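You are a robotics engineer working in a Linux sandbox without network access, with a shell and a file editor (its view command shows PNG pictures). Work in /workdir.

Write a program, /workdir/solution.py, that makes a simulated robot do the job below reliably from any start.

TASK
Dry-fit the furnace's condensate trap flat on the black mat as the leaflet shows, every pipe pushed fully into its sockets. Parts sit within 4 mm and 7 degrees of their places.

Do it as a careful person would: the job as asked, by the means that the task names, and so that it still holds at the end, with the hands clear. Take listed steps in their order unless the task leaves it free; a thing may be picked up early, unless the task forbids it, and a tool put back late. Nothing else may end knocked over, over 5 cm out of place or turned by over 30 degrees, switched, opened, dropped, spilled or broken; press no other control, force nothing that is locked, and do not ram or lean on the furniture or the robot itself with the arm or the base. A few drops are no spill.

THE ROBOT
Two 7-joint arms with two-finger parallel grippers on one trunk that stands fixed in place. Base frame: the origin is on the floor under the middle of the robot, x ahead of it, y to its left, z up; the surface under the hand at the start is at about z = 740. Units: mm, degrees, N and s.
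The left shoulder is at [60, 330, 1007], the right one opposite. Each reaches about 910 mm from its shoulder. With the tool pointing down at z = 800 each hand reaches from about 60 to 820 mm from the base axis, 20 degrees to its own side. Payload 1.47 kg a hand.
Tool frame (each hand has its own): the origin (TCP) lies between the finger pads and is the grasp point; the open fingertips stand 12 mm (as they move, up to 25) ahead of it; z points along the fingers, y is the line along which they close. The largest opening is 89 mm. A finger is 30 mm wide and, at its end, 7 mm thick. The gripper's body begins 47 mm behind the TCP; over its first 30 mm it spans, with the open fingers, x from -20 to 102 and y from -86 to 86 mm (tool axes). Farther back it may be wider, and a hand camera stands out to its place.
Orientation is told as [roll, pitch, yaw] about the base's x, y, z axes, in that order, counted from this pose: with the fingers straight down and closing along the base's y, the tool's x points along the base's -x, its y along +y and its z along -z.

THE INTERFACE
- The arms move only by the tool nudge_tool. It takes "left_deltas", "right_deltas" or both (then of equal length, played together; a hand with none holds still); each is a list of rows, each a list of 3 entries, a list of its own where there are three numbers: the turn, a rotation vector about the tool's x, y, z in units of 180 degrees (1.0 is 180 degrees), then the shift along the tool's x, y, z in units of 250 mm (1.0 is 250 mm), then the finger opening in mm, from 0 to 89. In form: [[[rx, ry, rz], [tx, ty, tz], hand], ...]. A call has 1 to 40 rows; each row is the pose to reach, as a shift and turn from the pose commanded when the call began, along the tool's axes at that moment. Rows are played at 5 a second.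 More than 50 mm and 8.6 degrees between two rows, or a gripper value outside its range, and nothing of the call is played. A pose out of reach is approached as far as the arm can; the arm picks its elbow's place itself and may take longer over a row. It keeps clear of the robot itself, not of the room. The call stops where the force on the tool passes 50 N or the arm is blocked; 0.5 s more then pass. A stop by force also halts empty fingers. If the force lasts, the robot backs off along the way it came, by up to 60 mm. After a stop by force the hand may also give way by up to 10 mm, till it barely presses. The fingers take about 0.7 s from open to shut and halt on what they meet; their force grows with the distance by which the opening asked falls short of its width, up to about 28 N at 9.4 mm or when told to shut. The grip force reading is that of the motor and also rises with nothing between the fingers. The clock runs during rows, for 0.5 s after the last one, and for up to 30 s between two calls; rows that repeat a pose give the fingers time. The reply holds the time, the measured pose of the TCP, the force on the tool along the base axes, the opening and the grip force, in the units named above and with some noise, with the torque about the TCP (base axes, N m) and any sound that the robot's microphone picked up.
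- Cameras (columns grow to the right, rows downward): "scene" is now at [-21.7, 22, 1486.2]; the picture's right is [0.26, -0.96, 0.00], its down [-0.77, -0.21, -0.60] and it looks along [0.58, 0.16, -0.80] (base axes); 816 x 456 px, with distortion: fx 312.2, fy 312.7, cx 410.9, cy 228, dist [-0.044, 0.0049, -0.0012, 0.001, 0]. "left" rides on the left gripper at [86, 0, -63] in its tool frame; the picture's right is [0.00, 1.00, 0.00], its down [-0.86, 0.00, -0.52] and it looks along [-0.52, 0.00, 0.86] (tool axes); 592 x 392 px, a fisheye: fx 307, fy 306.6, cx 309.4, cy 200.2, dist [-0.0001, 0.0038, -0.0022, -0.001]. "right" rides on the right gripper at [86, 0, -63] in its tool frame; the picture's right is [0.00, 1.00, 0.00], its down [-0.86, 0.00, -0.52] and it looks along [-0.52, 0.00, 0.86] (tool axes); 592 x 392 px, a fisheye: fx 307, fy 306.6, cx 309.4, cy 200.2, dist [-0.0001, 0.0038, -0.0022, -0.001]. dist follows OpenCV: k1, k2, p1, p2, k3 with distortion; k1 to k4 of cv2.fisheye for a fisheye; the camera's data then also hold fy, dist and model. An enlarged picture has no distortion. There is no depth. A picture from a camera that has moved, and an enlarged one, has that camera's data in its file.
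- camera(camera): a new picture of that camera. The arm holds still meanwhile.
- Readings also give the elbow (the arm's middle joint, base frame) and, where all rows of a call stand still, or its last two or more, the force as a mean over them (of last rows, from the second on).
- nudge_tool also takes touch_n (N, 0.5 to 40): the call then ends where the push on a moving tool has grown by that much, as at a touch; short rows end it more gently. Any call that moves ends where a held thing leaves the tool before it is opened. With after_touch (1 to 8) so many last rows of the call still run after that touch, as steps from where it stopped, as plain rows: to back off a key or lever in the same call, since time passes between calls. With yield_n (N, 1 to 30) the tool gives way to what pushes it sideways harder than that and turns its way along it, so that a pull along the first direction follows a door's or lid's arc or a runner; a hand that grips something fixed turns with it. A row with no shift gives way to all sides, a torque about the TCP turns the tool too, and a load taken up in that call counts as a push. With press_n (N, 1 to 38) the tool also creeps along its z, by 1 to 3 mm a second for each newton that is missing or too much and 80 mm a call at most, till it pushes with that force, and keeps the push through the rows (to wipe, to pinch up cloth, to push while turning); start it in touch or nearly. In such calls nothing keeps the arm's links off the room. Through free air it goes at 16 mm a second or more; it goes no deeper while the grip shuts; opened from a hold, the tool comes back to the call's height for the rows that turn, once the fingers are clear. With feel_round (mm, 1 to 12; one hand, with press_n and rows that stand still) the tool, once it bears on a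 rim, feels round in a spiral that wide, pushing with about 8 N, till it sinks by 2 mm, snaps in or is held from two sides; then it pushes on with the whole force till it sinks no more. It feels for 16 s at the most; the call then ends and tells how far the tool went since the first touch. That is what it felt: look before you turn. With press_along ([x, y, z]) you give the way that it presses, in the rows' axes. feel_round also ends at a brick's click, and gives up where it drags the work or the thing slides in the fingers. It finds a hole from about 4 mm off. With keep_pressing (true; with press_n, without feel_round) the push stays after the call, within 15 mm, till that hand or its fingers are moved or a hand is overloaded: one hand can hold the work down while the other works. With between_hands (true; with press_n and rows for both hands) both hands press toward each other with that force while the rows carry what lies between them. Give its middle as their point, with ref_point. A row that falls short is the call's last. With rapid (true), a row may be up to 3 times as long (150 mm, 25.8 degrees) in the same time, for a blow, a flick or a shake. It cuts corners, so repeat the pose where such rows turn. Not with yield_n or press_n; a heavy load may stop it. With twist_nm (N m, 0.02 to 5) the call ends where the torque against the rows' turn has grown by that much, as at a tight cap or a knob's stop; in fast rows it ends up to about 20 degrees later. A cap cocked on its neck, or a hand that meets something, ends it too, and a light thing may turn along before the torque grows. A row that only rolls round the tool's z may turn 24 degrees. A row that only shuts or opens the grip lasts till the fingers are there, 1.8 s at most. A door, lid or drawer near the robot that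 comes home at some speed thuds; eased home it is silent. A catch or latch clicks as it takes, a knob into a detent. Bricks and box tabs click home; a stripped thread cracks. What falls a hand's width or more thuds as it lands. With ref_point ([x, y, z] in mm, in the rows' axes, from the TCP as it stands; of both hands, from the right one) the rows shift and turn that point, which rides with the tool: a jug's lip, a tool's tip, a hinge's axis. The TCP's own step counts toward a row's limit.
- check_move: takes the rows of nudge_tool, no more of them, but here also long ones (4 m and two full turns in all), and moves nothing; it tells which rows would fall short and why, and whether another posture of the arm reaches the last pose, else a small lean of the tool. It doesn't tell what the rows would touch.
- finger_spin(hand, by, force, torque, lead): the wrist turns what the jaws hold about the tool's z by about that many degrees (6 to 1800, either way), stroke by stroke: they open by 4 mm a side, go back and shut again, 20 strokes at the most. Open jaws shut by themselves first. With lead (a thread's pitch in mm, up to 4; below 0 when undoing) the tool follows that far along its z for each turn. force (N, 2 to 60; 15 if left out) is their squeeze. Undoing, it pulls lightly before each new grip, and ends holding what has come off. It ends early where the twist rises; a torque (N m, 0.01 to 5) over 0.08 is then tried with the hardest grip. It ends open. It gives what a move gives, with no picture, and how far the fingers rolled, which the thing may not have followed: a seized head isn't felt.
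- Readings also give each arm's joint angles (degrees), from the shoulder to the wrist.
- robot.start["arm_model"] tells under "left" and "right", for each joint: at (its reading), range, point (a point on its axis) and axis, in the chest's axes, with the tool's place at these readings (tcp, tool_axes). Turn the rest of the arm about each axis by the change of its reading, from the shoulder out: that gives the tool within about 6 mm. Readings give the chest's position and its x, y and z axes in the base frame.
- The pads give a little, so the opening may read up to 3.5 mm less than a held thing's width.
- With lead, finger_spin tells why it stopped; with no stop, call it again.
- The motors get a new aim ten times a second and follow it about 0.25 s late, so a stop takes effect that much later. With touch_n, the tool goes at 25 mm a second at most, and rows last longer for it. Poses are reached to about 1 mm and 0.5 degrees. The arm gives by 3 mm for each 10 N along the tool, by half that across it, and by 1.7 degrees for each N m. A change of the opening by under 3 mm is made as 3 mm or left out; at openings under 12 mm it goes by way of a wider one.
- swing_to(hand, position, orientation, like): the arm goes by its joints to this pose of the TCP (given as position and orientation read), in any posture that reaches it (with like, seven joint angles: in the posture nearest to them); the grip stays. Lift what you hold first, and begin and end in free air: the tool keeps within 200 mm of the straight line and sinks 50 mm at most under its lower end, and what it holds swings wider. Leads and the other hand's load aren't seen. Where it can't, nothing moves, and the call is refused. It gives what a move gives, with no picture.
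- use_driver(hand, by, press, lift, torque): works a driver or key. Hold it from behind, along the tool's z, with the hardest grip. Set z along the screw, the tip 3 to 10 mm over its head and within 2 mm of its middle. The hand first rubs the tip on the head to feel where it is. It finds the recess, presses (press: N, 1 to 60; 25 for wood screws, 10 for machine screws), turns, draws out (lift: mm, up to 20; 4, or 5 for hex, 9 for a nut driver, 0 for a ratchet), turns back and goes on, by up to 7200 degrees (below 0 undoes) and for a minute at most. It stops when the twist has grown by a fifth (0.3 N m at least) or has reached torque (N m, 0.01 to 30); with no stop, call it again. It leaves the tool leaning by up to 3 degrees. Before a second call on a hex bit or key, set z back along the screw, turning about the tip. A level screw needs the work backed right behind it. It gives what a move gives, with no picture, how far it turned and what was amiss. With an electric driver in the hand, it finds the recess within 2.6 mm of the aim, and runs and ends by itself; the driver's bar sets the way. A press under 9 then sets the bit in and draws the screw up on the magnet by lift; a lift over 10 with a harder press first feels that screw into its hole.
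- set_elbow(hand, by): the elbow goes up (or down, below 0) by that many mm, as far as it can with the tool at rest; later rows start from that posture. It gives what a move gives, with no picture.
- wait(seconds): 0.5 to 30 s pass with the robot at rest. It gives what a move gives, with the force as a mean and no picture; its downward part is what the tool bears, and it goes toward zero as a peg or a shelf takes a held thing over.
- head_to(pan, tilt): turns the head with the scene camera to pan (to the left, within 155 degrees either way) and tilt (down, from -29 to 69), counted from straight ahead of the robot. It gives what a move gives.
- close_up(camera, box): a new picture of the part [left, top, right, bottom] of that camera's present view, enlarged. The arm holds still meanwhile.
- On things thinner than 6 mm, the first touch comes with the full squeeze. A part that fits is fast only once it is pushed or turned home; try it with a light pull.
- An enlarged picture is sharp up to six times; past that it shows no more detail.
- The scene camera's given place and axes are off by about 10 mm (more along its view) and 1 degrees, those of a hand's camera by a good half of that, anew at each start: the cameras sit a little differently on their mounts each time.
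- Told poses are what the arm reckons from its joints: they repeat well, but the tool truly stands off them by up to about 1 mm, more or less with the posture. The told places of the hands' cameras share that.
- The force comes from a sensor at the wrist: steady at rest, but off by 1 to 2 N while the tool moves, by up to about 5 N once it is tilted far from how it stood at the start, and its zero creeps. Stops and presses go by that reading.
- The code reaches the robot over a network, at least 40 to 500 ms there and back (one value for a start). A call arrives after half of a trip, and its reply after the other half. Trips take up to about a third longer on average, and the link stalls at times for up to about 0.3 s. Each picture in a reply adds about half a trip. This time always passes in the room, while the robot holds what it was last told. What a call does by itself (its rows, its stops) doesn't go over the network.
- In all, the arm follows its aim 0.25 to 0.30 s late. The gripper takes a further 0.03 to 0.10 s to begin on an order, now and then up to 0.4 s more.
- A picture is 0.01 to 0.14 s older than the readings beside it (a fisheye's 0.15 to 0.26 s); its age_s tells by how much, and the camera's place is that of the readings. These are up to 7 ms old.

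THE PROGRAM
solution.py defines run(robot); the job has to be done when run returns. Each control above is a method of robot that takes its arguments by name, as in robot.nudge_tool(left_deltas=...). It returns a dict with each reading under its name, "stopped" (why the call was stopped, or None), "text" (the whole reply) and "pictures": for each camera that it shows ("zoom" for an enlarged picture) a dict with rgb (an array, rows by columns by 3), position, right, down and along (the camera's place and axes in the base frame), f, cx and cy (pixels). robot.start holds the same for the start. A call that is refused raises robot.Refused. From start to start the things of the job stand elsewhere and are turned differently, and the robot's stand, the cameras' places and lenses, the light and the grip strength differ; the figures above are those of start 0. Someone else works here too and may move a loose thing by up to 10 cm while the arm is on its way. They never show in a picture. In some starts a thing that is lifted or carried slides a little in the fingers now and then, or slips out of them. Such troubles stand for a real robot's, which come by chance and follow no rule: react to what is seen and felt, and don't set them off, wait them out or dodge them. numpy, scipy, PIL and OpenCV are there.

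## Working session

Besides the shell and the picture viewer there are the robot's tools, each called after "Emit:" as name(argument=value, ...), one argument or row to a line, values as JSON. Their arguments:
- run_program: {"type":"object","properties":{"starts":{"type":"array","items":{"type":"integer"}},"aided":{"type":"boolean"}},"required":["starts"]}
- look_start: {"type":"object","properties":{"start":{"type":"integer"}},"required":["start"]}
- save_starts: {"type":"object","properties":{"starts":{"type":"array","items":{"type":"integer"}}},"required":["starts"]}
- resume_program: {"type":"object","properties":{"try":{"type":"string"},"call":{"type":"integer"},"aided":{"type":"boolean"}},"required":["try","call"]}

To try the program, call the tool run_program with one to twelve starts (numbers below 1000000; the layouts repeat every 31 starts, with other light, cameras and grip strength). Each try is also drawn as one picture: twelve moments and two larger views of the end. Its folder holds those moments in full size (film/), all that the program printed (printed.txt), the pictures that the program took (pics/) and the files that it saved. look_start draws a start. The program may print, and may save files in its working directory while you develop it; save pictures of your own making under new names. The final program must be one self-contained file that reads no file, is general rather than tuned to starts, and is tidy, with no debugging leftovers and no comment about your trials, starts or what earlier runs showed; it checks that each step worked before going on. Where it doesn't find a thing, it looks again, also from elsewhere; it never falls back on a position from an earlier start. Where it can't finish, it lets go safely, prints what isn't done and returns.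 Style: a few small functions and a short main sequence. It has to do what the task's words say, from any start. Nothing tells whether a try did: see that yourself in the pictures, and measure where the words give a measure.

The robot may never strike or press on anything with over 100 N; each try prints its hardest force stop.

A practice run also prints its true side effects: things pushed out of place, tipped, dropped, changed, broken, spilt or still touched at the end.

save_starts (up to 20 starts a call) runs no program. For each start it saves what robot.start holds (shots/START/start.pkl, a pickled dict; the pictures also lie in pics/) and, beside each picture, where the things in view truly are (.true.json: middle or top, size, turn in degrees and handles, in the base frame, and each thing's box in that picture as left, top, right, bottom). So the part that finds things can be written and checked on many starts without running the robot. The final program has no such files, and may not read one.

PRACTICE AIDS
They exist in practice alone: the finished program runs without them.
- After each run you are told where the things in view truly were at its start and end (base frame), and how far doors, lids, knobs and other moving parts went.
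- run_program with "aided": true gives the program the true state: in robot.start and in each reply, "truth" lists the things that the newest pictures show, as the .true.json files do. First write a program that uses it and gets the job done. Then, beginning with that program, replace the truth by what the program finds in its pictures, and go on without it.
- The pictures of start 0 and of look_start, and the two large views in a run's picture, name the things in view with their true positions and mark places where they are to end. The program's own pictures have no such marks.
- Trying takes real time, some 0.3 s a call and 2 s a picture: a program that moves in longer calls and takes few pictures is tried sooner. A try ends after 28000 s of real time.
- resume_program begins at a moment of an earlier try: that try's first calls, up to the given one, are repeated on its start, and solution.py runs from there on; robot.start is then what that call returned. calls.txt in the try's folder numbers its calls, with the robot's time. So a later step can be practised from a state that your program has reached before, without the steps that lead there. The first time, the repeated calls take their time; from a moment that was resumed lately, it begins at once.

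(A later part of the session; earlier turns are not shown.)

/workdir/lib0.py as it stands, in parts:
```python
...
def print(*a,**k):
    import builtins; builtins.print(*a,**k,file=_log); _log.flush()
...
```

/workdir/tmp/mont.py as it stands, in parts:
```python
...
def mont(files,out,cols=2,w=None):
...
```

View /workdir/tmp/m.png

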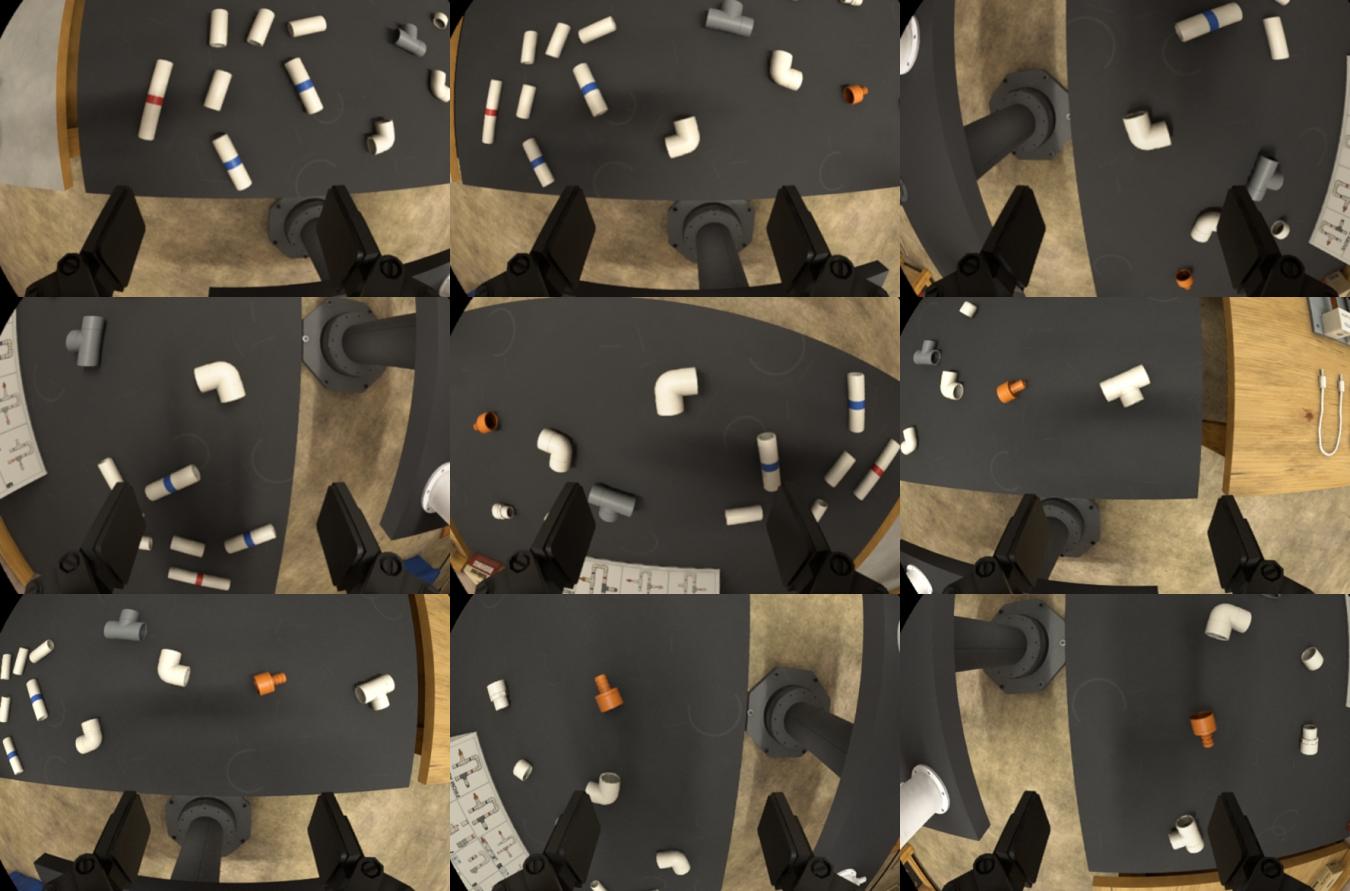

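View /workdir/tmp/m2.png

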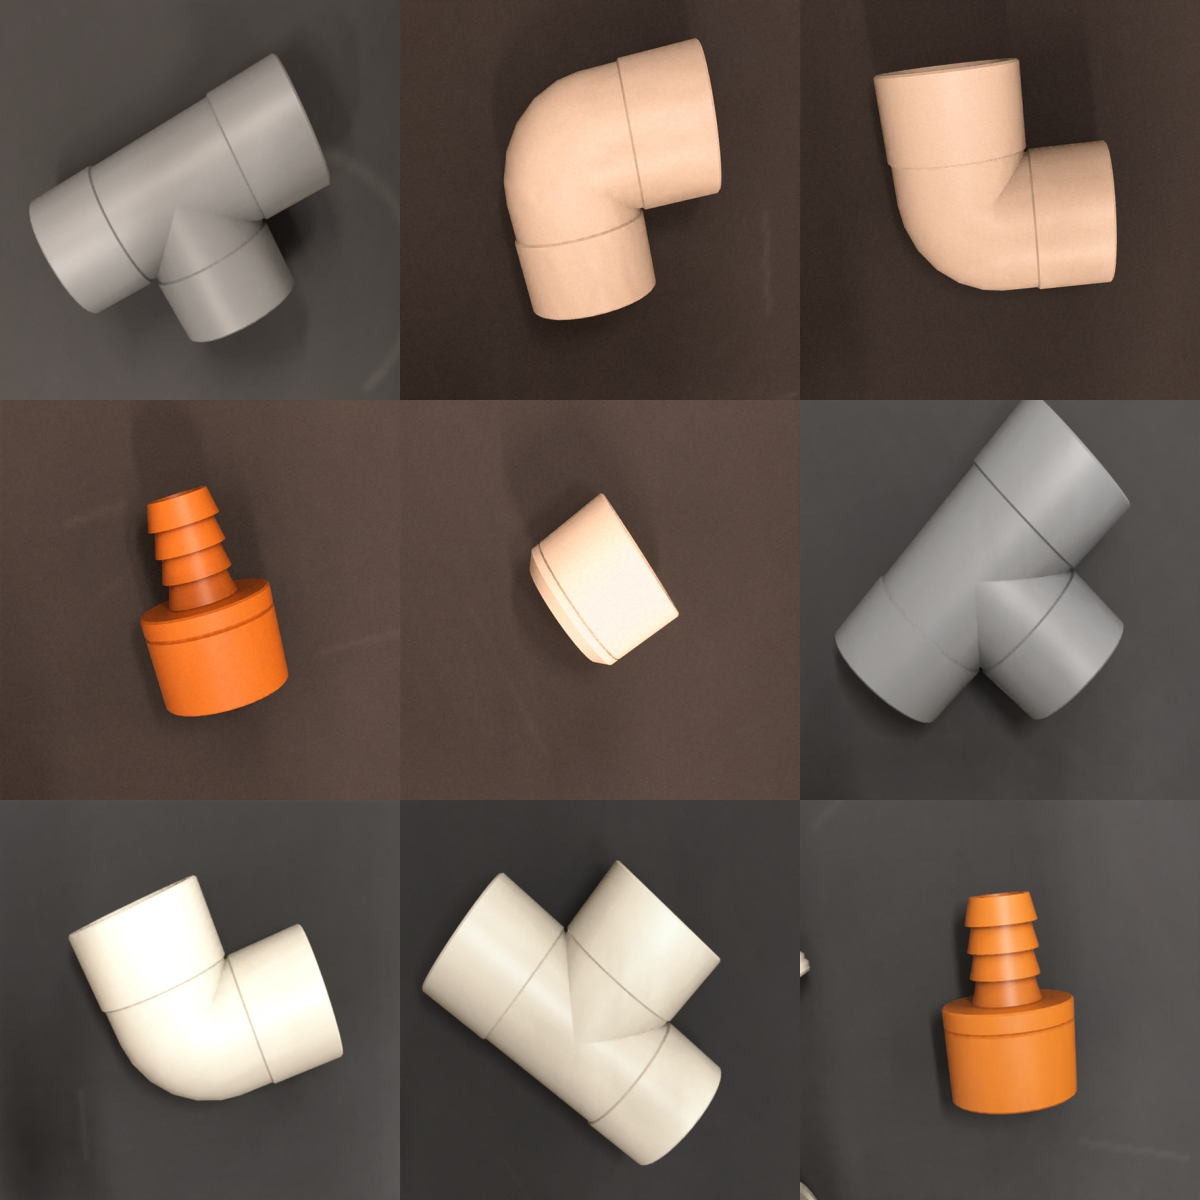

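```bash
cd /workdir; python3 - <<'E'
import pickle,sys,cv2,numpy as np
sys.path.insert(0,'tmp');from mont import mont
out=[];seen={}
for s in (0,1,3,5,9,12):
    for p in pickle.load(open(f'runs/009_start{s}/log.pkl','rb')):
        if not p['tag'].startswith('zoom'): continue
        n=p['tag'][5:]
        if seen.get(n,0)>=(2 if n[:3] in('thr','cle') else 1) or 'tee' in n: continue
        seen[n]=seen.get(n,0)+1
        t=min([t for t in p['truth'] if t['name']==n],key=lambda t:np.linalg.norm(np.array(t['centre'])-p['position']))
        a=np.radians(t['yaw']);u,v=np.meshgrid(np.arange(-40,40,.2),np.arange(-40,40,.2))
        X=np.stack([t['centre'][0]+u*np.cos(a)+v*np.sin(a),t['centre'][1]+u*np.sin(a)-v*np.cos(a),0*u+756.6],-1)-p['position']
        z=X@p['along'];im=cv2.remap(p['rgb'][:,:,::-1].copy(),(p['cx']+p['f']*(X@p['right'])/z).astype('f4'),(p['cy']+p['f']*(X@p['down'])/z).astype('f4'),1)
        for k in range(0,400,50): im[k,::4]=(0,255,0);im[::4,k]=(0,255,0)
        out.append(im)
mont(out,'tmp/m.png',3)
E
```

```text
(no output)
```

View /workdir/tmp/m.png

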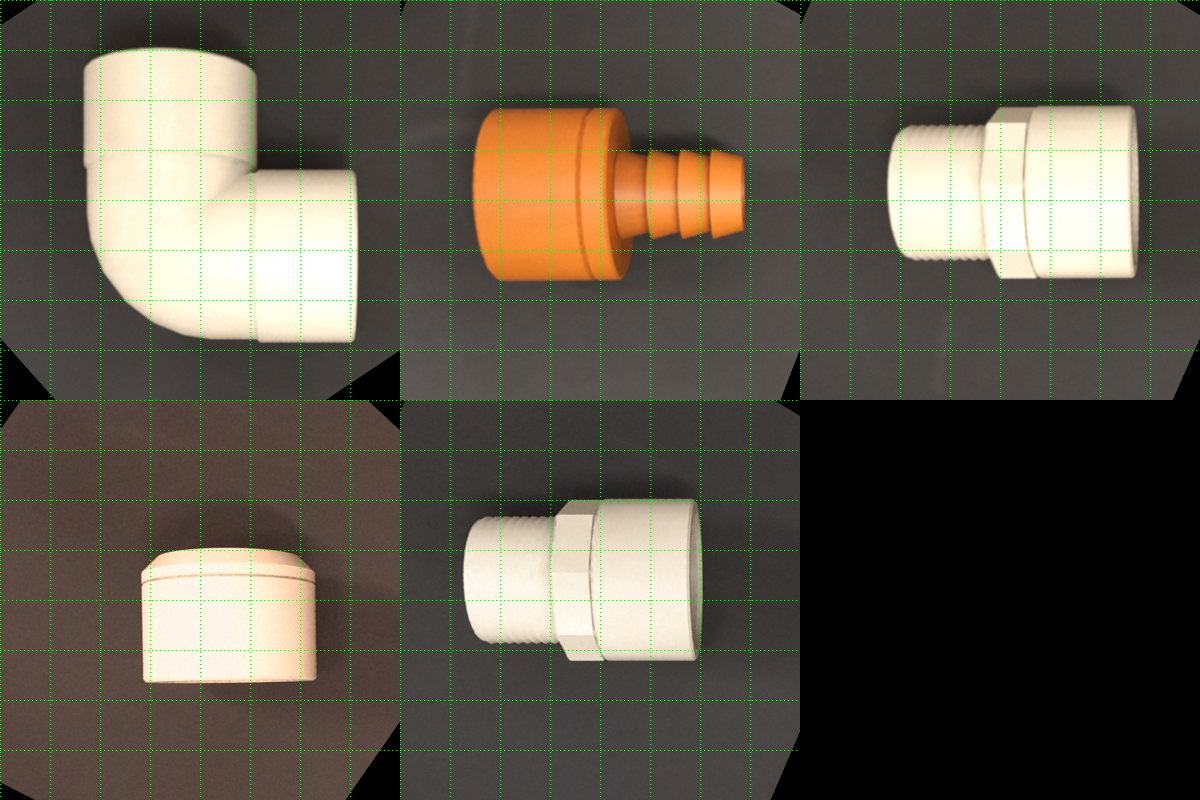

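```bash
cd /workdir
cat > p_geom.py <<'E'
"""Dry-fit the condensate trap on the mat, in the order of the leaflet's steps.

Every part is first laid on the mat in front of its socket and measured there. One hand then
slides it in and presses it home against the fingers of the other, and tries it with a light pull.
Lengths are in mm and angles in degrees. A pose on the mat is an array (x, y, yaw).
"""
from collections import namedtuple
from dataclasses import dataclass

import cv2
import numpy as np
from scipy.ndimage import distance_transform_edt, gaussian_filter1d, map_coordinates
from scipy.optimize import least_squares
from scipy.spatial.transform import Rotation

MAT_Z = 740.0
PIPE_R, FITTING_R = 13.0, 16.6
AXIS_Z = MAT_Z + FITTING_R
SOCKET_DEPTH = 19.0


# ---------------------------------------------------------------- geometry

def wrap(angle):
    return (angle + 180) % 360 - 180


def unit(angle):
    return np.array([np.cos(np.radians(angle)), np.sin(np.radians(angle))])


def bearing(vector):
    return np.degrees(np.arctan2(vector[1], vector[0]))


def turn(axes, angles):
    return Rotation.from_euler(axes, angles, degrees=True).as_matrix()


def frame(position, axes=np.eye(3)):
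    pose = np.eye(4)
    pose[:3, :3], pose[:3, 3] = axes, position
    return pose


def transform(pose, points):
    """Points given relative to a pose on the mat, in the base frame; heights are kept."""
    points = np.array(points, float)
    points[..., :2] = pose[:2] + points[..., :2] @ np.array([unit(pose[2]), unit(pose[2] + 90)])
    return points


def compose(pose, local):
    return transform(pose, local) + (0, 0, pose[2])


def invert(pose):
    return compose(np.array([0, 0, -pose[2]]), (-pose[0], -pose[1], 0))


# ---------------------------------------------------------------- the parts

def ring(centre, direction, radius):
    angles = np.linspace(0, 2 * np.pi, 40, endpoint=False)
    across = np.outer(np.cos(angles), unit(direction + 90))
    return np.c_[np.array(centre) + radius * across, radius * np.sin(angles)]


def tube(direction, *stations):
    """A convex body of revolution, from (distance along its axis, radius) pairs."""
    return np.vstack([ring(at * unit(direction), direction, radius) for at, radius in stations])


def barrel(direction, start, end, radius=FITTING_R):
    return tube(direction, (start, radius), (end, radius))


# pieces: convex bodies about the axis; twin: the turn after which it looks the same;
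# grips: (x, y, direction in which the fingers close, width)
Kind = namedtuple("Kind", "pieces radius colour twin grips")


def pipe(length, colour):
    spots = sorted({0, length / 2 - 20, 20 - length / 2}, key=abs)
    return Kind([barrel(0, -length / 2, length / 2, PIPE_R)], PIPE_R, colour, 180,
                [(x, 0, 90, 26) for x in spots] + [(0, 0, 0, length)] * (length < 70))


def tee(colour):
    return Kind([barrel(90, -36, 36), barrel(0, 0, 36)], FITTING_R, colour, 360,
                [(9.7, 0, 0, 52.6), (0, 0, 90, 72)])


def elbow():
    bend = [ring(10 - 10 * unit(a), a + 90, 16) for a in range(0, 91, 15)]
    bend = np.vstack(bend + [ring((17, 0), 0, 16), ring((0, 17), 90, 16)])
    return Kind([bend, barrel(0, 17, 36), barrel(90, 17, 36)], FITTING_R, "white", 360,
                [(10, 4, 0, 52), (4, 10, 90, 52)])


def end_fitting(pieces, colour):
    """A cap, adapter or barb: its mouth is at x = -12."""
    length = max(piece[:, 0].max() for piece in pieces) + 12
    return Kind(pieces, FITTING_R, colour, 360, [(0, 0, 90, 33), (length / 2 - 12, 0, 0, length)])


KINDS = {
    "grey tee": tee("grey"),
    "white tee": tee("white"),
    "elbow": elbow(),
    "long pipe": pipe(130, "red"),
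    "medium pipe": pipe(90, "blue"),
    "short pipe": pipe(60, "white"),
    "cap": end_fitting([tube(0, (-12, FITTING_R), (9.3, FITTING_R), (12, 13.5))], "white"),
    "adapter": end_fitting([barrel(0, -12, 15.5), barrel(0, 15, 33, 12.8)], "white"),
    "barb": end_fitting([barrel(0, -12, 12), tube(0, (11, 8), (30, 8), (36, 7))], "orange"),
}


@dataclass(eq=False)
class Part:
    kind: str
    pose: np.ndarray
    fitted: bool = False

    def height(self):
        return AXIS_Z if self.fitted else MAT_Z + KINDS[self.kind].radius

    def pieces(self):
        return [transform(self.pose, piece) + (0, 0, self.height())
                for piece in KINDS[self.kind].pieces]

    def at(self, pose):
        return Part(self.kind, np.array(pose, float), self.fitted)


E
cat > p_vision.py <<'E'
# ---------------------------------------------------------------- seeing

class View:
    """A picture of a hand camera, with the camera's pose corrected by a mounting error."""

    def __init__(self, picture, mounting=np.zeros(6)):
        self.picture = picture
        self.rgb = cv2.GaussianBlur(picture["rgb"].astype(np.float32), (0, 0), 0.6)
        self.light = 0.5 * (self.rgb.max(axis=2) + self.rgb.mean(axis=2))
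        self.mount(mounting)

    def mount(self, error):
        told = np.column_stack([self.picture[key] for key in ("right", "down", "along")])
        self.eye = self.picture["position"] + told @ error[:3]
        self.axes = told @ Rotation.from_rotvec(error[3:], degrees=True).as_matrix()

    def pixels(self, xy, z):
        ray = (np.concatenate([xy, np.full_like(xy[..., :1], z)], -1) - self.eye) @ self.axes
        radial = np.hypot(ray[..., 0], ray[..., 1]) + 1e-9
        angle = np.arctan2(radial, ray[..., 2])
        scale = angle * np.polyval([*self.picture["dist"][3::-1], 1], angle ** 2) / radial
        return (self.picture["cx"] + self.picture["f"] * scale * ray[..., 0],
                self.picture["cy"] + self.picture["fy"] * scale * ray[..., 1])

    def sample(self, image, xy, z=AXIS_Z):
        col, row = self.pixels(xy, z)
        return cv2.remap(image, col.astype(np.float32), row.astype(np.float32), cv2.INTER_LINEAR)

    def shows(self, xy, z=AXIS_Z):
        """Whether points lie in the picture, clear of its dark corners and the open fingers."""
        col, row = self.pixels(xy, z)
        rows, cols = self.light.shape
        aside, below = np.abs(col - self.picture["cx"]), row - self.picture["cy"]
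        fingers = (below > 45) & (aside > 92) & (aside < 135 + below) | (below > 150)
        return ((col > 3) & (col < cols - 4) & (row > 3) & (row < rows - 4)
                & (np.hypot(aside, below) < 300) & ~fingers)

    def flatten(self, points, z=AXIS_Z):
        """Where the rays through the points meet the level z."""
        scale = (z - self.eye[2]) / (points[..., 2:] - self.eye[2])
        return self.eye[:2] + (points[..., :2] - self.eye[:2]) * scale

    def slant(self, xy):
        return np.degrees(np.arctan2(np.linalg.norm(xy - self.eye[:2], axis=-1), self.eye[2] - AXIS_Z))


def hull(view, piece):
    """The corners of a convex piece's outline, and the outward normal of each side."""
    flat = view.flatten(piece)
    order = cv2.convexHull(flat.astype(np.float32), returnPoints=False)[:, 0]
    corners = flat[order]
    sides = np.roll(corners, -1, 0) - corners
    lengths = np.linalg.norm(sides, axis=1) + 1e-9
    return corners, sides[:, ::-1] * (1, -1) / lengths[:, None], lengths


def outline(view, parts, others=()):
    """Points, 2 mm apart, and normals of the parts' joint outline where it shows against the mat."""
    own = [hull(view, piece) for part in parts for piece in part.pieces()]
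    hulls = own + [hull(view, piece) for part in others for piece in part.pieces()]
    points, normals, source = [], [], []
    for index, (corners, side_normals, lengths) in enumerate(own):
        ends = np.r_[0, np.cumsum(lengths)]
        along = np.arange(1, ends[-1], 2.0)
        closed = np.vstack([corners, corners[:1]])
        points.append(np.column_stack([np.interp(along, ends, axis) for axis in closed.T]))
        normals.append(side_normals[np.searchsorted(ends, along) - 1])
        source.append(np.full(len(along), index))
    points, normals, source = map(np.concatenate, (points, normals, source))
    probes = points + 1.5 * normals
    keep = view.shows(probes)
    for index, (corners, side_normals, _) in enumerate(hulls):
        outside = (probes @ side_normals.T - np.sum(corners * side_normals, 1)).max(axis=1) > 0
        keep &= outside | (source == index)
    return points[keep], normals[keep]


def edges(view, points, normals, reach):
    """The offset along each normal to the nearest clear drop in brightness, and its contrast."""
    offsets = np.arange(-reach - 1, reach + 1.01, 0.25)
    profile = view.sample(view.light, points[:, None] + offsets[:, None] * normals[:, None])
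    drop = -gaussian_filter1d(profile, 1.5, axis=1, order=1) * 4
    merit = np.sqrt(np.maximum(drop, 0)) * np.exp(-0.35 * (offsets / reach) ** 2)
    peaks = (drop[:, 1:-1] >= drop[:, :-2]) & (drop[:, 1:-1] > drop[:, 2:])
    best = 1 + np.argmax(merit[:, 1:-1] * peaks, axis=1)
    before, at, after = (drop[np.arange(len(best)), best + k] for k in (-1, 0, 1))
    shift = np.clip(0.5 * (before - after) / np.minimum(before - 2 * at + after, -1e-6), -0.5, 0.5)
    pixel = np.linalg.norm(np.r_[points.mean(0), AXIS_Z] - view.eye) / view.picture["f"]
    contrast = at * peaks.any(axis=1) * pixel / np.median(profile[:, -1] + 5)
    return offsets[best] + 0.25 * shift, contrast


Fit = namedtuple("Fit", "motion support length")


def fit(view, parts, others=(), reaches=(8, 5, 3, 2, 1.5)):
    """The motion on the mat that lays the parts' outline, as one body, on the picture's edges.

    support is the share of the outline that then lies on an edge, length how much of it shows.
    """
    motion = np.zeros(3)
    for reach in reaches:
        points, normals = outline(view, [part.at(compose(motion, part.pose)) for part in parts], others)
        if len(points) < 20:
            return Fit(motion, 0.0, 0.0)
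        offsets, contrast = edges(view, points, normals, reach)
        centre = points.mean(0)
        arm = points - centre
        design = np.c_[normals, (arm[:, 0] * normals[:, 1] - arm[:, 1] * normals[:, 0]) / 30, np.ones(len(arm))]
        step = np.zeros(4)
        for scale in (reach, reach / 2, reach / 4, reach / 4):
            weight = np.clip(contrast / 0.1, 0, 1) / (1 + ((offsets - design @ step) / scale) ** 2)
            step = np.linalg.solve(design.T * weight @ design + np.diag([0.2, 0.2, 0.2, 8]),
                                   design.T * weight @ offsets)
        about_centre = compose(np.r_[centre + step[:2], np.degrees(step[2] / 30)], np.r_[-centre, 0])
        motion = compose(about_centre, motion)
    on_edge = (np.abs(offsets - design @ step) < 1.0) & (contrast > 0.03)
    return Fit(motion, on_edge.mean(), 2.0 * len(points))


def colour_of(view, part):
    """The colour of a part's top at its middle, where the pipes have their bands."""
    def top(x, y):
        spots = transform(part.pose, [(x + dx, y + dy, 0) for dx in (-2, 0, 2) for dy in (-3, 0, 3)])
        spots[:, 2] = part.height() + KINDS[part.kind].radius
        return np.median(view.sample(view.rgb, view.flatten(spots)[None])[0], axis=0)

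    around = part.pose[:2] + np.array([r * unit(a) for r in (50, 65) for a in range(0, 360, 10)])
    mat = view.sample(view.rgb, around[None])[0][view.shows(around)]
    red, green, blue = top(*((4, 4) if part.kind == "elbow" else (0, 0))) / np.percentile(mat, 40, axis=0)
    if blue > 1.5 * red:
        return "blue"
    if red > 1.6 * blue:
        return "orange" if green > 1.3 * blue else "red"
    return "white" if green > 2.1 else "grey"


def footprint(pieces, origin, shape, cell):
    """The pieces seen from straight above, on a grid whose rows run along x."""
    image = np.zeros(shape, np.uint8)
    for piece in pieces:
        corners = np.round((piece[:, 1::-1] - origin[::-1]) / cell * 8).astype(np.int32)
        cv2.fillConvexPoly(image, cv2.convexHull(corners), 1, shift=3)
    return image


def grid(origin, shape, cell):
    return origin + cell * np.stack(np.indices(shape), -1)


def candidates(view):
    """Rough poses at which each kind of part could lie, from a top view of what is lighter than the mat."""
    cell = 2.5
    half = int(1.1 * (view.eye[2] - AXIS_Z) / cell)
    origin = view.eye[:2] - half * cell
    xy = grid(origin, (2 * half, 2 * half), cell)
    shown = view.shows(xy)
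    light = view.sample(view.light, xy)
    level = np.percentile(light[shown], 30)
    mat = np.where(shown, np.minimum(light, 1.5 * level), level) * 100 / level
    mat = cv2.medianBlur(mat.astype(np.uint8), 45) * level / 100
    lighter = (np.clip((light / mat - 1.1) / 0.25, 0, 1) * shown).astype(np.float32)
    usable = shown & (view.slant(xy) < 42)
    for name, kind in KINDS.items():
        yaws = np.arange(0, kind.twin, 15)
        scores = []
        for yaw in yaws:
            pieces = [transform(np.array([0, 0, yaw]), piece) for piece in kind.pieces]
            body = footprint(pieces, np.full(2, -32 * cell), (65, 65), cell)
            away = distance_transform_edt(1 - body) * cell
            border = (away > 2) & (away < 9)
            scores.append(cv2.filter2D(lighter, -1, body / body.sum() - border / border.sum()))
        best = np.max(scores, axis=0) * usable
        for row, col in np.argwhere((best > 0.42) & (best == cv2.dilate(best, np.ones((11, 11))))):
            yield Part(name, np.r_[xy[row, col], yaws[np.argmax([s[row, col] for s in scores])]])


def overlap(first, second):
    origin = first.pose[:2] - 80
    one, other = (footprint(part.pieces(), origin, (80, 80), 2) for part in (first, second))
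    return np.sum(one & other) * 4 > 120


def detect(view, known=()):
    """The loose parts in a picture, each with the support of its outline."""
    found = []
    for part in candidates(view):
        if any(overlap(part, other) for other in known):
            continue
        for flip in (0, 180) if part.kind in ("cap", "adapter") else (0,):
            start = part.at(part.pose + (0, 0, flip))
            result = fit(view, [start], known)
            placed = start.at(compose(result.motion, start.pose))
            if result.support > 0.65 and colour_of(view, placed) == KINDS[part.kind].colour:
                found.append((result.length * (3 * result.support - 2) + 30, placed, result.support))
    chosen = []
    for _, part, support in sorted(found, key=lambda entry: -entry[0]):
        if not any(overlap(part, other) for other, _ in chosen):
            chosen.append((part, support))
    return chosen


def group(sightings):
    """Sightings (part, ...) sorted into lists that show the same part."""
    groups = []
    for sighting in sightings:
        part = sighting[0]
        same = [g for g in groups if g[0][0].kind == part.kind
                and np.linalg.norm(g[0][0].pose[:2] - part.pose[:2]) < 35]
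        if same:
            same[0].append(sighting)
        else:
            groups.append([sighting])
    return groups


def calibrate(views):
    """The camera's mounting error that makes the views agree on where the parts are."""
    groups = group((part, view) for view in views for part, support in detect(view) if support > 0.85)
    tracks = [[(view, (np.r_[part.pose[:2], part.height()] - view.eye) @ view.axes, part.height())
               for part, view in same] for same in groups if len(same) > 1]

    def disagreement(error):
        for view in views:
            view.mount(error)
        misfit = [0.4 * error / (4, 4, 6, 0.5, 0.5, 0.5)]
        for track in tracks:
            spots = np.array([view.flatten(view.eye + view.axes @ ray, z) for view, ray, z in track])
            misfit.append((spots - spots.mean(0)).ravel())
        return np.concatenate(misfit)

    error = least_squares(disagreement, np.zeros(6), loss="soft_l1", f_scale=0.7).x
    disagreement(error)
    return error


E
cat > tmp/tv.py <<'E'
import sys,pickle,time,numpy as np
sys.path.insert(0,'/workdir/tmp')
exec(open('/workdir/p_geom.py').read()+open('/workdir/p_vision.py').read())
np.set_printoptions(precision=2,suppress=True,linewidth=170)
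def tpart(t):
    n=t['name'];c=np.array(t['centre'][:2]);y=t['yaw']
    if 'tee' in n: return Part(n.split()[0]+' tee',np.r_[c-9.7*unit(y),y])
    if 'elbow' in n: return Part('elbow',np.r_[c-9.7*(unit(y)+unit(y+90)),y])
    if 'pipe' in n: return Part(n.split()[0]+' pipe',np.r_[c,y+90])
    if 'cap' in n: return Part('cap',np.r_[c,y+90])
    if 'adapter' in n: return Part('adapter',np.r_[c+10.5*unit(y),y+180])
    if 'barb' in n: return Part('barb',np.r_[c-12*unit(y),y])
def truths(L):
    d={}
    for p in L:
        for t in p['truth']:
            if t['name']!='leaflet': d[tuple(t['centre'])]=tpart(t)
    return list(d.values())
def err(part,T):
    t=min(T,key=lambda t:np.linalg.norm(t.pose[:2]-part.pose[:2]));e=part.pose-t.pose;tw=KINDS[part.kind].twin
    e[2]=(e[2]+tw/2)%tw-tw/2
    return t,e
if __name__=='__main__':
  for s in sys.argv[1:]:
    L=pickle.load(open(f'/workdir/runs/{s}/log.pkl','rb'));T=truths(L)
    for h in('left','right'):
        V=[View(p) for p in L if p['tag']=='survey' and p['cam']==h]
        t0=time.time();m=calibrate(V);print(s,h,m,'%.1fs'%(time.time()-t0))
        for tag,VV in(('survey',V),('look',[View(p,m) for p in L if p['tag']=='look' and p['cam']==h])):
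            E=[];bad=[];miss=[]
            for v in VV:
                D=detect(v);got=[]
                for part,sup in D:
                    t,e=err(part,T)
                    if t.kind!=part.kind or np.abs(e[:2]).max()>4 or abs(e[2])>6: bad.append(f'{part.kind}/{t.kind} {e} s{sup:.2f} sl{v.slant(part.pose[:2]):.0f}')
                    else: E.append(np.r_[e,sup])
                    got.append(t)
                miss+=[f'{t.kind} sl{v.slant(t.pose[:2]):.0f}' for t in T if t not in got and v.slant(t.pose[:2])<38 and all(v.shows(p[:,:2]).all() for p in t.pieces())]
            E=np.array(E).reshape(-1,4)
            if len(E): print('   ',tag,len(E),'mean',E.mean(0),'std',E.std(0),'minsup %.2f'%E[:,3].min(),'BAD',bad,'MISS',miss)
E
python3 tmp/tv.py 009_start0 009_start1 009_start3 009_start5 009_start9 009_start12
```

```text
009_start0 left [ 7.8  -1.96  5.56  0.08 -0.44  0.2 ] 7.5s
    survey 23 mean [ 0.74  1.22 -0.16  0.97] std [0.53 0.49 0.4  0.04] minsup 0.85 BAD ['white tee/grey tee [ 0.92 -0.03  0.34] s0.83 sl20', 'white tee/medium pipe [ -87.53   86.28 -173.55] s0.84 sl38', 'short pipe/grey tee [ 142.5  -108.38  -68.83] s0.69 sl40', 'white tee/grey tee [1.04 0.17 0.06] s1.00 sl26', 'cap/medium pipe [  29.11   -9.21 -178.81] s0.78 sl41', 'white tee/grey tee [ 0.88 -0.19 -0.05] s0.95 sl23', 'short pipe/medium pipe [-12.61  -3.75   0.2 ] s1.00 sl24', 'cap/elbow [13.93 24.1  88.75] s0.82 sl42', 'adapter/short pipe [ -9.82 -15.78  -2.9 ] s0.70 sl35', 'cap/grey tee [ -19.59   12.7  -179.23] s0.97 sl37', 'elbow/elbow [-140.7    40.92 -117.89] s0.68 sl41'] MISS []
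    look 6 mean [ 0.88  0.58 -0.38  0.98] std [0.42 0.55 0.41 0.04] minsup 0.88 BAD ['white tee/grey tee [0.84 0.19 0.22] s1.00 sl13', 'short pipe/medium pipe [14.9   5.97  0.26] s0.84 sl43', 'adapter/short pipe [101.3   -1.11   5.24] s0.66 sl42'] MISS []
009_start0 right [ 3.8   1.72  4.36 -0.13 -0.29  0.08] 6.4s
    survey 16 mean [-0.    0.02 -0.18  0.89] std [0.83 0.86 1.45 0.09] minsup 0.66 BAD ['cap/elbow [  24.94    1.17 -177.77] s0.74 sl34', 'cap/elbow [  0.32  24.71 -89.34] s0.71 sl35', 'cap/cap [  -1.32    1.14 -176.77] s1.00 sl27', 'white tee/barb [ -81.67 -101.06 -111.22] s0.73 sl37', 'cap/elbow [ -99.47   24.4  -166.34] s0.68 sl39', 'cap/cap [  -1.69    0.81 -177.18] s1.00 sl37', 'white tee/elbow [-131.79   42.2   104.08] s0.69 sl41', 'cap/elbow [ 13.78  20.03 -91.47] s0.75 sl22', 'cap/elbow [  14.89  -10.4  -178.49] s0.68 sl17'] MISS []
    look 6 mean [-0.42  0.18 -0.46  0.92] std [0.43 0.33 0.36 0.08] minsup 0.75 BAD ['white tee/barb [-120.93   29.4   -19.68] s0.70 sl37', 'cap/adapter [-5.12 20.88 -0.58] s0.66 sl38', 'cap/elbow [  1.47  21.33 -86.92] s0.90 sl42'] MISS []
009_start1 left [-1.87  1.36  6.98 -0.63 -0.17  0.41] 8.1s
    survey 21 mean [ 1.6  -0.09 -0.43  0.96] std [0.88 1.13 0.46 0.04] minsup 0.88 BAD ['long pipe/long pipe [ 4.37  0.05 -0.31] s0.92 sl21', 'adapter/elbow [-152.08    6.95   80.21] s0.80 sl39', 'short pipe/grey tee [-5.2  -7.85 89.61] s0.70 sl37', 'cap/elbow [-12.35  21.06 179.13] s0.93 sl18', 'short pipe/medium pipe [-12.88   1.46   0.01] s0.82 sl34', 'cap/elbow [-206.61   96.9   -29.91] s0.77 sl41', 'white tee/grey tee [ 0.87  2.57 -0.22] s0.71 sl40'] MISS ['elbow sl37']
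    look 3 mean [-0.01 -0.04 -0.25  0.91] std [1.29 0.41 0.23 0.05] minsup 0.87 BAD ['short pipe/elbow [-176.97   64.99   54.49] s0.73 sl40', 'white tee/grey tee [1.11 2.43 0.08] s0.69 sl40'] MISS []
009_start1 right [ 0.51  6.13  5.31  0.31 -0.26  0.07] 7.6s
    survey 19 mean [ 0.13 -0.75 -0.36  0.92] std [0.39 0.53 0.38 0.07] minsup 0.76 BAD ['white tee/grey tee [ 0.86 -0.91  0.13] s0.87 sl40', 'white tee/elbow [ -83.33 -169.73  -22.58] s0.66 sl37', 'white tee/grey tee [ 0.52 -0.62  0.3 ] s0.92 sl12', 'white tee/grey tee [ 0.32  0.05 -0.19] s0.97 sl21', 'barb/barb [ 0.19 -4.83 -0.29] s0.75 sl13', 'white tee/grey tee [0.51 0.03 0.17] s0.96 sl4', 'white tee/elbow [-185.26  -10.77  -51.5 ] s0.73 sl41', 'cap/elbow [-209.34 -118.54  147.52] s0.67 sl41', 'cap/elbow [  8.96 -24.72  -5.83] s0.67 sl42', 'white tee/grey tee [ 0.64 -0.58  0.13] s1.00 sl6', 'short pipe/grey tee [185.49  88.04 -44.76] s0.76 sl40'] MISS []
    look 7 mean [-0.28 -0.11 -0.4   0.97] std [0.4  0.55 0.34 0.03] minsup 0.91 BAD ['white tee/grey tee [ 0.03 -0.08  0.05] s1.00 sl8', 'cap/cap [  0.35  -0.97 -98.63] s0.81 sl32'] MISS []
009_start3 left [ 3.03  7.59  3.04 -0.38 -0.2   0.27] 8.2s
    survey 24 mean [-0.21  0.99 -0.24  0.94] std [0.55 0.71 0.78 0.09] minsup 0.66 BAD ['white tee/grey tee [ 0.78 -0.37 -0.34] s0.96 sl25', 'short pipe/grey tee [ 2.56 -2.06 83.59] s0.68 sl41', 'white tee/grey tee [-0.94  0.02 -0.08] s0.92 sl35', 'short pipe/medium pipe [-13.72  -5.37   0.46] s0.97 sl33', 'cap/elbow [-264.54 -120.73  -85.47] s0.76 sl42', 'cap/elbow [ -6.44 -24.7   -0.19] s0.69 sl41', 'cap/elbow [24.48 -5.76  2.02] s0.68 sl42'] MISS []
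    look 4 mean [-0.93  0.88 -0.44  0.97] std [0.47 0.31 0.66 0.03] minsup 0.91 BAD ['short pipe/medium pipe [10.99  7.58  0.11] s0.92 sl42'] MISS []
009_start3 right [ 4.03  2.02 -8.18  0.24  0.26 -0.32] 6.5s
    survey 12 mean [ 0.01 -1.24 -0.02  0.94] std [0.21 0.47 0.47 0.07] minsup 0.80 BAD ['white tee/grey tee [ 0.42 -1.16  0.82] s0.94 sl33', 'cap/elbow [  -5.75  -24.83 -177.85] s0.93 sl35', 'cap/cap [-0.2  -0.36 72.61] s0.72 sl43', 'cap/elbow [-273.1  -224.99 -107.47] s0.65 sl41', 'short pipe/elbow [-114.44   -4.69   73.85] s0.88 sl40'] MISS []
    look 4 mean [-0.12 -0.91 -0.09  0.99] std [0.21 0.42 0.47 0.01] minsup 0.97 BAD [] MISS []
009_start5 left [ 4.39 -2.06 -4.43 -0.36 -0.02 -0.61] 8.5s
    survey 24 mean [ 1.4  -0.23  0.25  0.94] std [1.52 1.08 0.27 0.05] minsup 0.84 BAD ['medium pipe/medium pipe [4.23 0.74 0.39] s0.86 sl27', 'white tee/grey tee [1.88 4.41 0.31] s0.74 sl41', 'white tee/grey tee [1.85 1.35 0.28] s1.00 sl13', 'cap/cap [   3.7     2.14 -103.57] s0.88 sl39', 'adapter/grey tee [95.94 50.87 60.82] s0.69 sl25', 'white tee/grey tee [2.06 0.77 0.49] s0.97 sl33', 'medium pipe/medium pipe [ 4.37 -2.02  0.05] s0.89 sl19', 'white tee/grey tee [0.52 1.3  0.35] s0.95 sl25', 'short pipe/medium pipe [ 9.71 -4.21  0.26] s0.90 sl33', 'medium pipe/medium pipe [ 1.62 -4.37  0.46] s0.94 sl38', 'white tee/grey tee [1.42 0.57 0.3 ] s0.90 sl35'] MISS []
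    look 3 mean [1.71 0.34 0.08 0.93] std [0.54 0.61 0.41 0.05] minsup 0.89 BAD ['white tee/white tee [ 4.28 -0.41 -0.11] s0.99 sl36', 'white tee/grey tee [ 1.86 -0.27  0.19] s0.99 sl10', 'white tee/grey tee [ 0.08 -0.5   0.63] s0.96 sl33', 'elbow/elbow [5.06 0.13 0.09] s0.97 sl42'] MISS []
009_start5 right [-0.29  4.13  7.58 -0.36 -0.13  0.49] 6.8s
    survey 18 mean [0.98 0.67 0.43 0.95] std [1.01 0.75 0.44 0.05] minsup 0.82 BAD ['elbow/elbow [4.97 0.47 0.2 ] s0.98 sl24', 'white tee/grey tee [-1.14  0.28  0.6 ] s0.87 sl32', 'white tee/cap [129.85  16.66 -35.01] s0.84 sl25', 'white tee/cap [129.83  91.39 -34.73] s0.71 sl26', 'adapter/elbow [-23.43  -4.74 -85.27] s0.88 sl37'] MISS ['cap sl33']
    look 5 mean [0.56 0.7  0.37 1.  ] std [0.45 0.33 0.27 0.01] minsup 0.99 BAD [] MISS []
009_start9 left [ 3.88  7.72  5.27 -0.3  -0.02  0.82] 7.8s
    survey 8 mean [ 2.92  1.94 -0.46  0.98] std [0.82 1.72 0.46 0.02] minsup 0.94 BAD ['long pipe/long pipe [6.59 4.86 0.2 ] s1.00 sl25', 'short pipe/short pipe [ 4.88  0.61 -0.74] s1.00 sl26', 'short pipe/short pipe [ 5.5   1.43 -0.6 ] s0.98 sl22', 'short pipe/short pipe [ 6.04  2.14 -0.22] s0.98 sl17', 'white tee/grey tee [ 3.02  0.91 -0.36] s0.85 sl23', 'medium pipe/medium pipe [ 4.05  3.48 -0.73] s0.98 sl38', 'short pipe/short pipe [ 5.94  1.48 -0.07] s1.00 sl36', 'short pipe/short pipe [ 5.55  0.43 -0.83] s0.99 sl30', 'short pipe/short pipe [ 6.96  2.28 -0.2 ] s0.95 sl41', 'white tee/grey tee [ 3.18  0.86 -0.61] s0.84 sl19', 'cap/elbow [ -11.56   21.9  -179.45] s0.81 sl34', 'cap/elbow [-25.37 -11.35  89.21] s0.67 sl38', 'white tee/grey tee [ 1.15  1.32 -0.03] s0.91 sl14', 'white tee/grey tee [ 0.94  2.41 -0.23] s0.89 sl28', 'short pipe/elbow [-245.62  133.03   86.59] s0.71 sl41', 'cap/white tee [ 5.92 21.15 -2.32] s0.70 sl33', 'white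 tee/grey tee [ 2.3   0.46 -0.66] s0.92 sl30', 'white tee/white tee [ 1.   -4.15 -1.74] s0.92 sl42'] MISS []
    look 3 mean [-0.54  2.08 -0.18  1.  ] std [1.5  0.9  0.21 0.  ] minsup 1.00 BAD ['white tee/grey tee [-0.26  0.9  -0.33] s0.99 sl7'] MISS []
009_start9 right [-3.91 -1.3  -1.25 -0.35  0.18 -0.33] 7.6s
    survey 13 mean [1.7  0.08 1.21 0.93] std [1.23 0.96 0.55 0.07] minsup 0.77 BAD ['elbow/elbow [ 4.44 -0.51  0.57] s1.00 sl4', 'adapter/adapter [4.19 1.46 0.65] s0.99 sl24', 'cap/cap [  1.74   3.33 -90.84] s0.88 sl40', 'elbow/elbow [ 4.24 -0.88 -0.39] s0.90 sl35', 'cap/cap [1.2  3.13 6.46] s0.97 sl40', 'cap/cap [  -1.35    4.1  -178.54] s1.00 sl41', 'adapter/white tee [21.39 -3.15 96.83] s0.77 sl35', 'cap/elbow [-13.85  16.56 -86.78] s0.71 sl42', 'elbow/white tee [-1.99  1.37 -0.23] s0.91 sl42', 'cap/elbow [-12.14  15.72 -93.94] s0.66 sl42'] MISS []
    look 4 mean [ 1.89 -1.13  0.8   0.99] std [0.33 1.02 0.27 0.01] minsup 0.98 BAD ['cap/cap [ 1.86  1.56 80.58] s0.72 sl43'] MISS []
009_start12 left [ 5.16  2.85  8.03  0.84 -1.27  1.11] 8.7s
    survey 2 mean [ 3.82 -1.15 -1.    0.99] std [0.03 1.21 0.47 0.01] minsup 0.99 BAD ['long pipe/long pipe [ 5.2   1.12 -0.44] s1.00 sl7', 'medium pipe/medium pipe [ 4.02 -0.3  -1.51] s1.00 sl17', 'medium pipe/medium pipe [ 4.41  0.07 -0.95] s1.00 sl8', 'short pipe/short pipe [ 5.14 -2.79 -0.66] s1.00 sl28', 'short pipe/short pipe [ 5.78 -2.1  -1.15] s0.97 sl22', 'short pipe/short pipe [ 8.01 -3.65 -1.4 ] s0.93 sl29', 'long pipe/long pipe [ 5.68  0.94 -0.07] s0.95 sl39', 'white tee/white tee [-2.58 -4.91 -1.42] s0.96 sl39', 'medium pipe/medium pipe [ 4.57 -0.51 -0.81] s0.99 sl32', 'medium pipe/medium pipe [ 4.31 -1.45 -0.81] s0.99 sl25', 'short pipe/short pipe [ 8.37 -2.73 -1.15] s1.00 sl38', 'elbow/elbow [-0.67 -8.61 -0.96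] s0.92 sl41', 'white tee/grey tee [ 2.09 -6.16 -1.09] s0.87 sl22', 'short pipe/short pipe [ 6.21 -2.33 -0.32] s0.96 sl32', 'short pipe/short pipe [ 5.59 -3.28 -0.06] s0.96 sl27', 'short pipe/short pipe [ 4.59 -1.78 -0.94] s0.99 sl32', 'medium pipe/medium pipe [ 5.    0.52 -0.89] s0.95 sl40', 'medium pipe/medium pipe [ 4.99 -0.26 -1.14] s0.98 sl34', 'white tee/grey tee [ 2.16 -6.55 -1.94] s0.87 sl32', 'short pipe/short pipe [ 6.54 -2.18 -0.26] s0.99 sl39', 'short pipe/medium pipe [-329.13 -159.16   86.02] s0.70 sl41', 'elbow/white tee [-289.75  169.35 -165.94] s0.69 sl39', 'medium pipe/medium pipe [ 4.44  0.39 -1.56] s0.96 sl34', 'medium pipe/medium pipe [ 5.02  1.06 -1.61] s0.94 sl40', 'short pipe/short pipe [ 4.95 -2.42 -0.92] s0.97 sl42'] MISS []
    look 3 mean [ 1.85 -1.24 -0.75  0.99] std [0.54 0.82 0.13 0.01] minsup 0.97 BAD [] MISS []
009_start12 right [  3.11  -2.68 -11.22  -0.86   0.45  -0.52] 7.7s
    survey 19 mean [1.44 1.01 0.41 0.96] std [0.86 0.92 0.56 0.04] minsup 0.87 BAD ['adapter/white tee [-297.43 -113.07   88.14] s0.85 sl41', 'white tee/grey tee [ 0.73  1.4  -0.4 ] s0.87 sl30', 'adapter/white tee [-268.42  149.02  150.93] s0.71 sl39', 'short pipe/adapter [3.79 3.77 6.85] s0.88 sl37', 'short pipe/white tee [-332.68   40.7    81.61] s0.76 sl42', 'short pipe/medium pipe [-167.16 -172.55   86.88] s0.88 sl40', 'short pipe/adapter [6.28 2.77 7.81] s0.81 sl42'] MISS []
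    look 8 mean [-0.11 -1.49  0.32  0.95] std [0.67 0.79 0.9  0.05] minsup 0.85 BAD [] MISS ['adapter sl36']
```

```bash
cd /workdir; cat > tmp/tc.py <<'E'
from tv import *
def rays(v,T):
    out=[]
    for t in T:
        if v.slant(t.pose[:2])>45 or not all(v.shows(p[:,:2]).all() for p in t.pieces()): continue
        r=fit(v,[t],reaches=(12,8,5,3,2,1.5,1.5))
        if r.support>0.85:
            p=compose(r.motion,t.pose);out.append(((np.r_[p[:2],t.height()]-v.eye)@v.axes,t))
    return out
def res(v,R): return np.array([v.flatten(v.eye+v.axes@r,t.height())-t.pose[:2] for r,t in R]).reshape(-1,2)
if __name__=='__main__':
  for s in sys.argv[1:]:
    L=pickle.load(open(f'/workdir/runs/{s}/log.pkl','rb'));T=truths(L)
    for h in('left','right'):
        P=[p for p in L if p['tag'] in('survey','look') and p['cam']==h];V=[View(p) for p in P];m=np.zeros(6)
        for it in range(2):
            R=[rays(v,T) for v in V]
            def f(m):
                for v in V: v.mount(m)
                return np.concatenate([res(v,r).ravel() for v,r in zip(V,R)])
            m=least_squares(f,m,loss='soft_l1').x;f(m)
        print(s,h,m)
        for p,v,r in zip(P,V,R):
            e=res(v,r)
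            if len(e): print('    ',p['tag'],len(r),'mean',e.mean(0),'std',e.std(0),'age',p['age_s'],'dt %.1f'%(p['reply'].get('time_s',np.nan)-p['state']['time_s']), 'cam-told',p['position']-p['state'][h+'_position']-(turn('xyz',p['state'][h+'_orientation'])@np.diag([-1,1,-1]))@[86,0,-63])
E
cd tmp; python3 tc.py 009_start12 009_start9
```

```text
009_start12 left [ 6.87 -1.63 10.03 -0.09 -1.43  0.01]
     survey 5 mean [3.99 1.18] std [0.33 0.65] age 0.223 dt nan cam-told [-0.31 -0.77  0.87]
     survey 9 mean [-0.09 -1.37] std [0.74 0.76] age 0.241 dt nan cam-told [ 0.08 -1.6   0.38]
     survey 2 mean [-0.27 -1.27] std [0.73 0.04] age 0.233 dt nan cam-told [-0.05 -0.82  0.3 ]
     survey 3 mean [2.6  1.33] std [0.45 2.07] age 0.234 dt nan cam-told [-0.14 -0.91  0.55]
     survey 2 mean [ 2.35 -1.19] std [0.22 0.67] age 0.24 dt nan cam-told [-0.34 -0.97  0.37]
     look 2 mean [ 2.32 -0.06] std [0.06 0.17] age 0.235 dt nan cam-told [ 0.02 -0.61  0.45]
009_start12 right [ 2.3  -0.79 -9.45 -0.68  0.52 -0.17]
     survey 5 mean [ 1.23 -0.14] std [0.09 0.26] age 0.174 dt nan cam-told [ 0.45  0.6  -1.03]
     survey 6 mean [0.2  0.11] std [0.29 0.3 ] age 0.191 dt nan cam-told [ 0.54  0.28 -0.62]
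     survey 4 mean [-0.    2.21] std [0.27 0.23] age 0.19 dt nan cam-told [ 0.35  0.59 -0.95]
     survey 3 mean [-0.12 -0.18] std [0.29 0.29] age 0.191 dt nan cam-told [ 0.33  0.65 -0.88]
     survey 2 mean [ 2.15 -0.09] std [0.54 0.33] age 0.197 dt nan cam-told [-0.07  0.51 -0.87]
     look 2 mean [-0.25 -0.78] std [0.16 0.06] age 0.192 dt nan cam-told [-0.12  0.31 -0.95]
     look 2 mean [-1.07  0.7 ] std [0.34 0.16] age 0.18 dt nan cam-told [-0.22  0.3  -1.  ]
     look 2 mean [ 0.38 -0.76] std [0.16 0.37] age 0.179 dt nan cam-told [ 0.18 -0.3  -0.7 ]
     look 2 mean [0.71 0.12] std [0.2  0.14] age 0.179 dt nan cam-told [-0.28  1.17 -0.95]
009_start9 left [ 5.76  7.8   9.52 -0.46 -0.08  0.21]
     survey 7 mean [2.47 2.46] std [0.21 0.46] age 0.229 dt nan cam-told [-0.71  0.73  0.87]
     survey 8 mean [ 0.03 -0.26] std [0.77 0.72] age 0.251 dt nan cam-told [-0.92  0.4   0.78]
     survey 2 mean [-0.04 -0.27] std [0.31 0.53] age 0.247 dt nan cam-told [-0.68  0.71  0.44]
     survey 3 mean [-1.77  4.39] std [0.37 0.31] age 0.248 dt nan cam-told [-1.22  0.69  0.25]
     survey 4 mean [2.18 0.79] std [0.45 0.29] age 0.245 dt nan cam-told [-1.06  0.62  0.53]
     look 1 mean [ 0.53 -1.32] std [0. 0.] age 0.241 dt nan cam-told [-0.68  0.61  0.45]
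     look 2 mean [-0.25  1.29] std [0.33 0.34] age 0.236 dt nan cam-told [-0.54  0.57  0.95]
009_start9 right [-1.98 -1.07  0.56 -0.45 -0.19  0.25]
     survey 5 mean [ 3.33 -0.24] std [0.26 1.01] age 0.218 dt nan cam-told [ 0.06  0.09 -1.43]
     survey 4 mean [-0.09  0.19] std [0.88 0.92] age 0.226 dt nan cam-told [ 0.38 -0.23 -1.22]
     survey 4 mean [0.37 0.85] std [0.25 0.54] age 0.222 dt nan cam-told [ 0.34 -0.91 -1.45]
     survey 3 mean [ 1.25 -1.89] std [0.99 0.71] age 0.223 dt nan cam-told [ 0.24 -0.32 -0.8 ]
     survey 2 mean [ 2.72 -0.13] std [0.16 0.13] age 0.22 dt nan cam-told [-0.05 -0.29 -1.02]
     look 1 mean [0.09 0.28] std [0. 0.] age 0.24 dt nan cam-told [ 0.46 -0.54 -1.1 ]
     look 3 mean [ 0.29 -0.77] std [0.41 0.39] age 0.248 dt nan cam-told [-0.09 -0.87 -0.85]
     look 2 mean [ 0.37 -0.43] std [0.21 0.29] age 0.248 dt nan cam-told [ 0.36 -0.9  -1.2 ]
```

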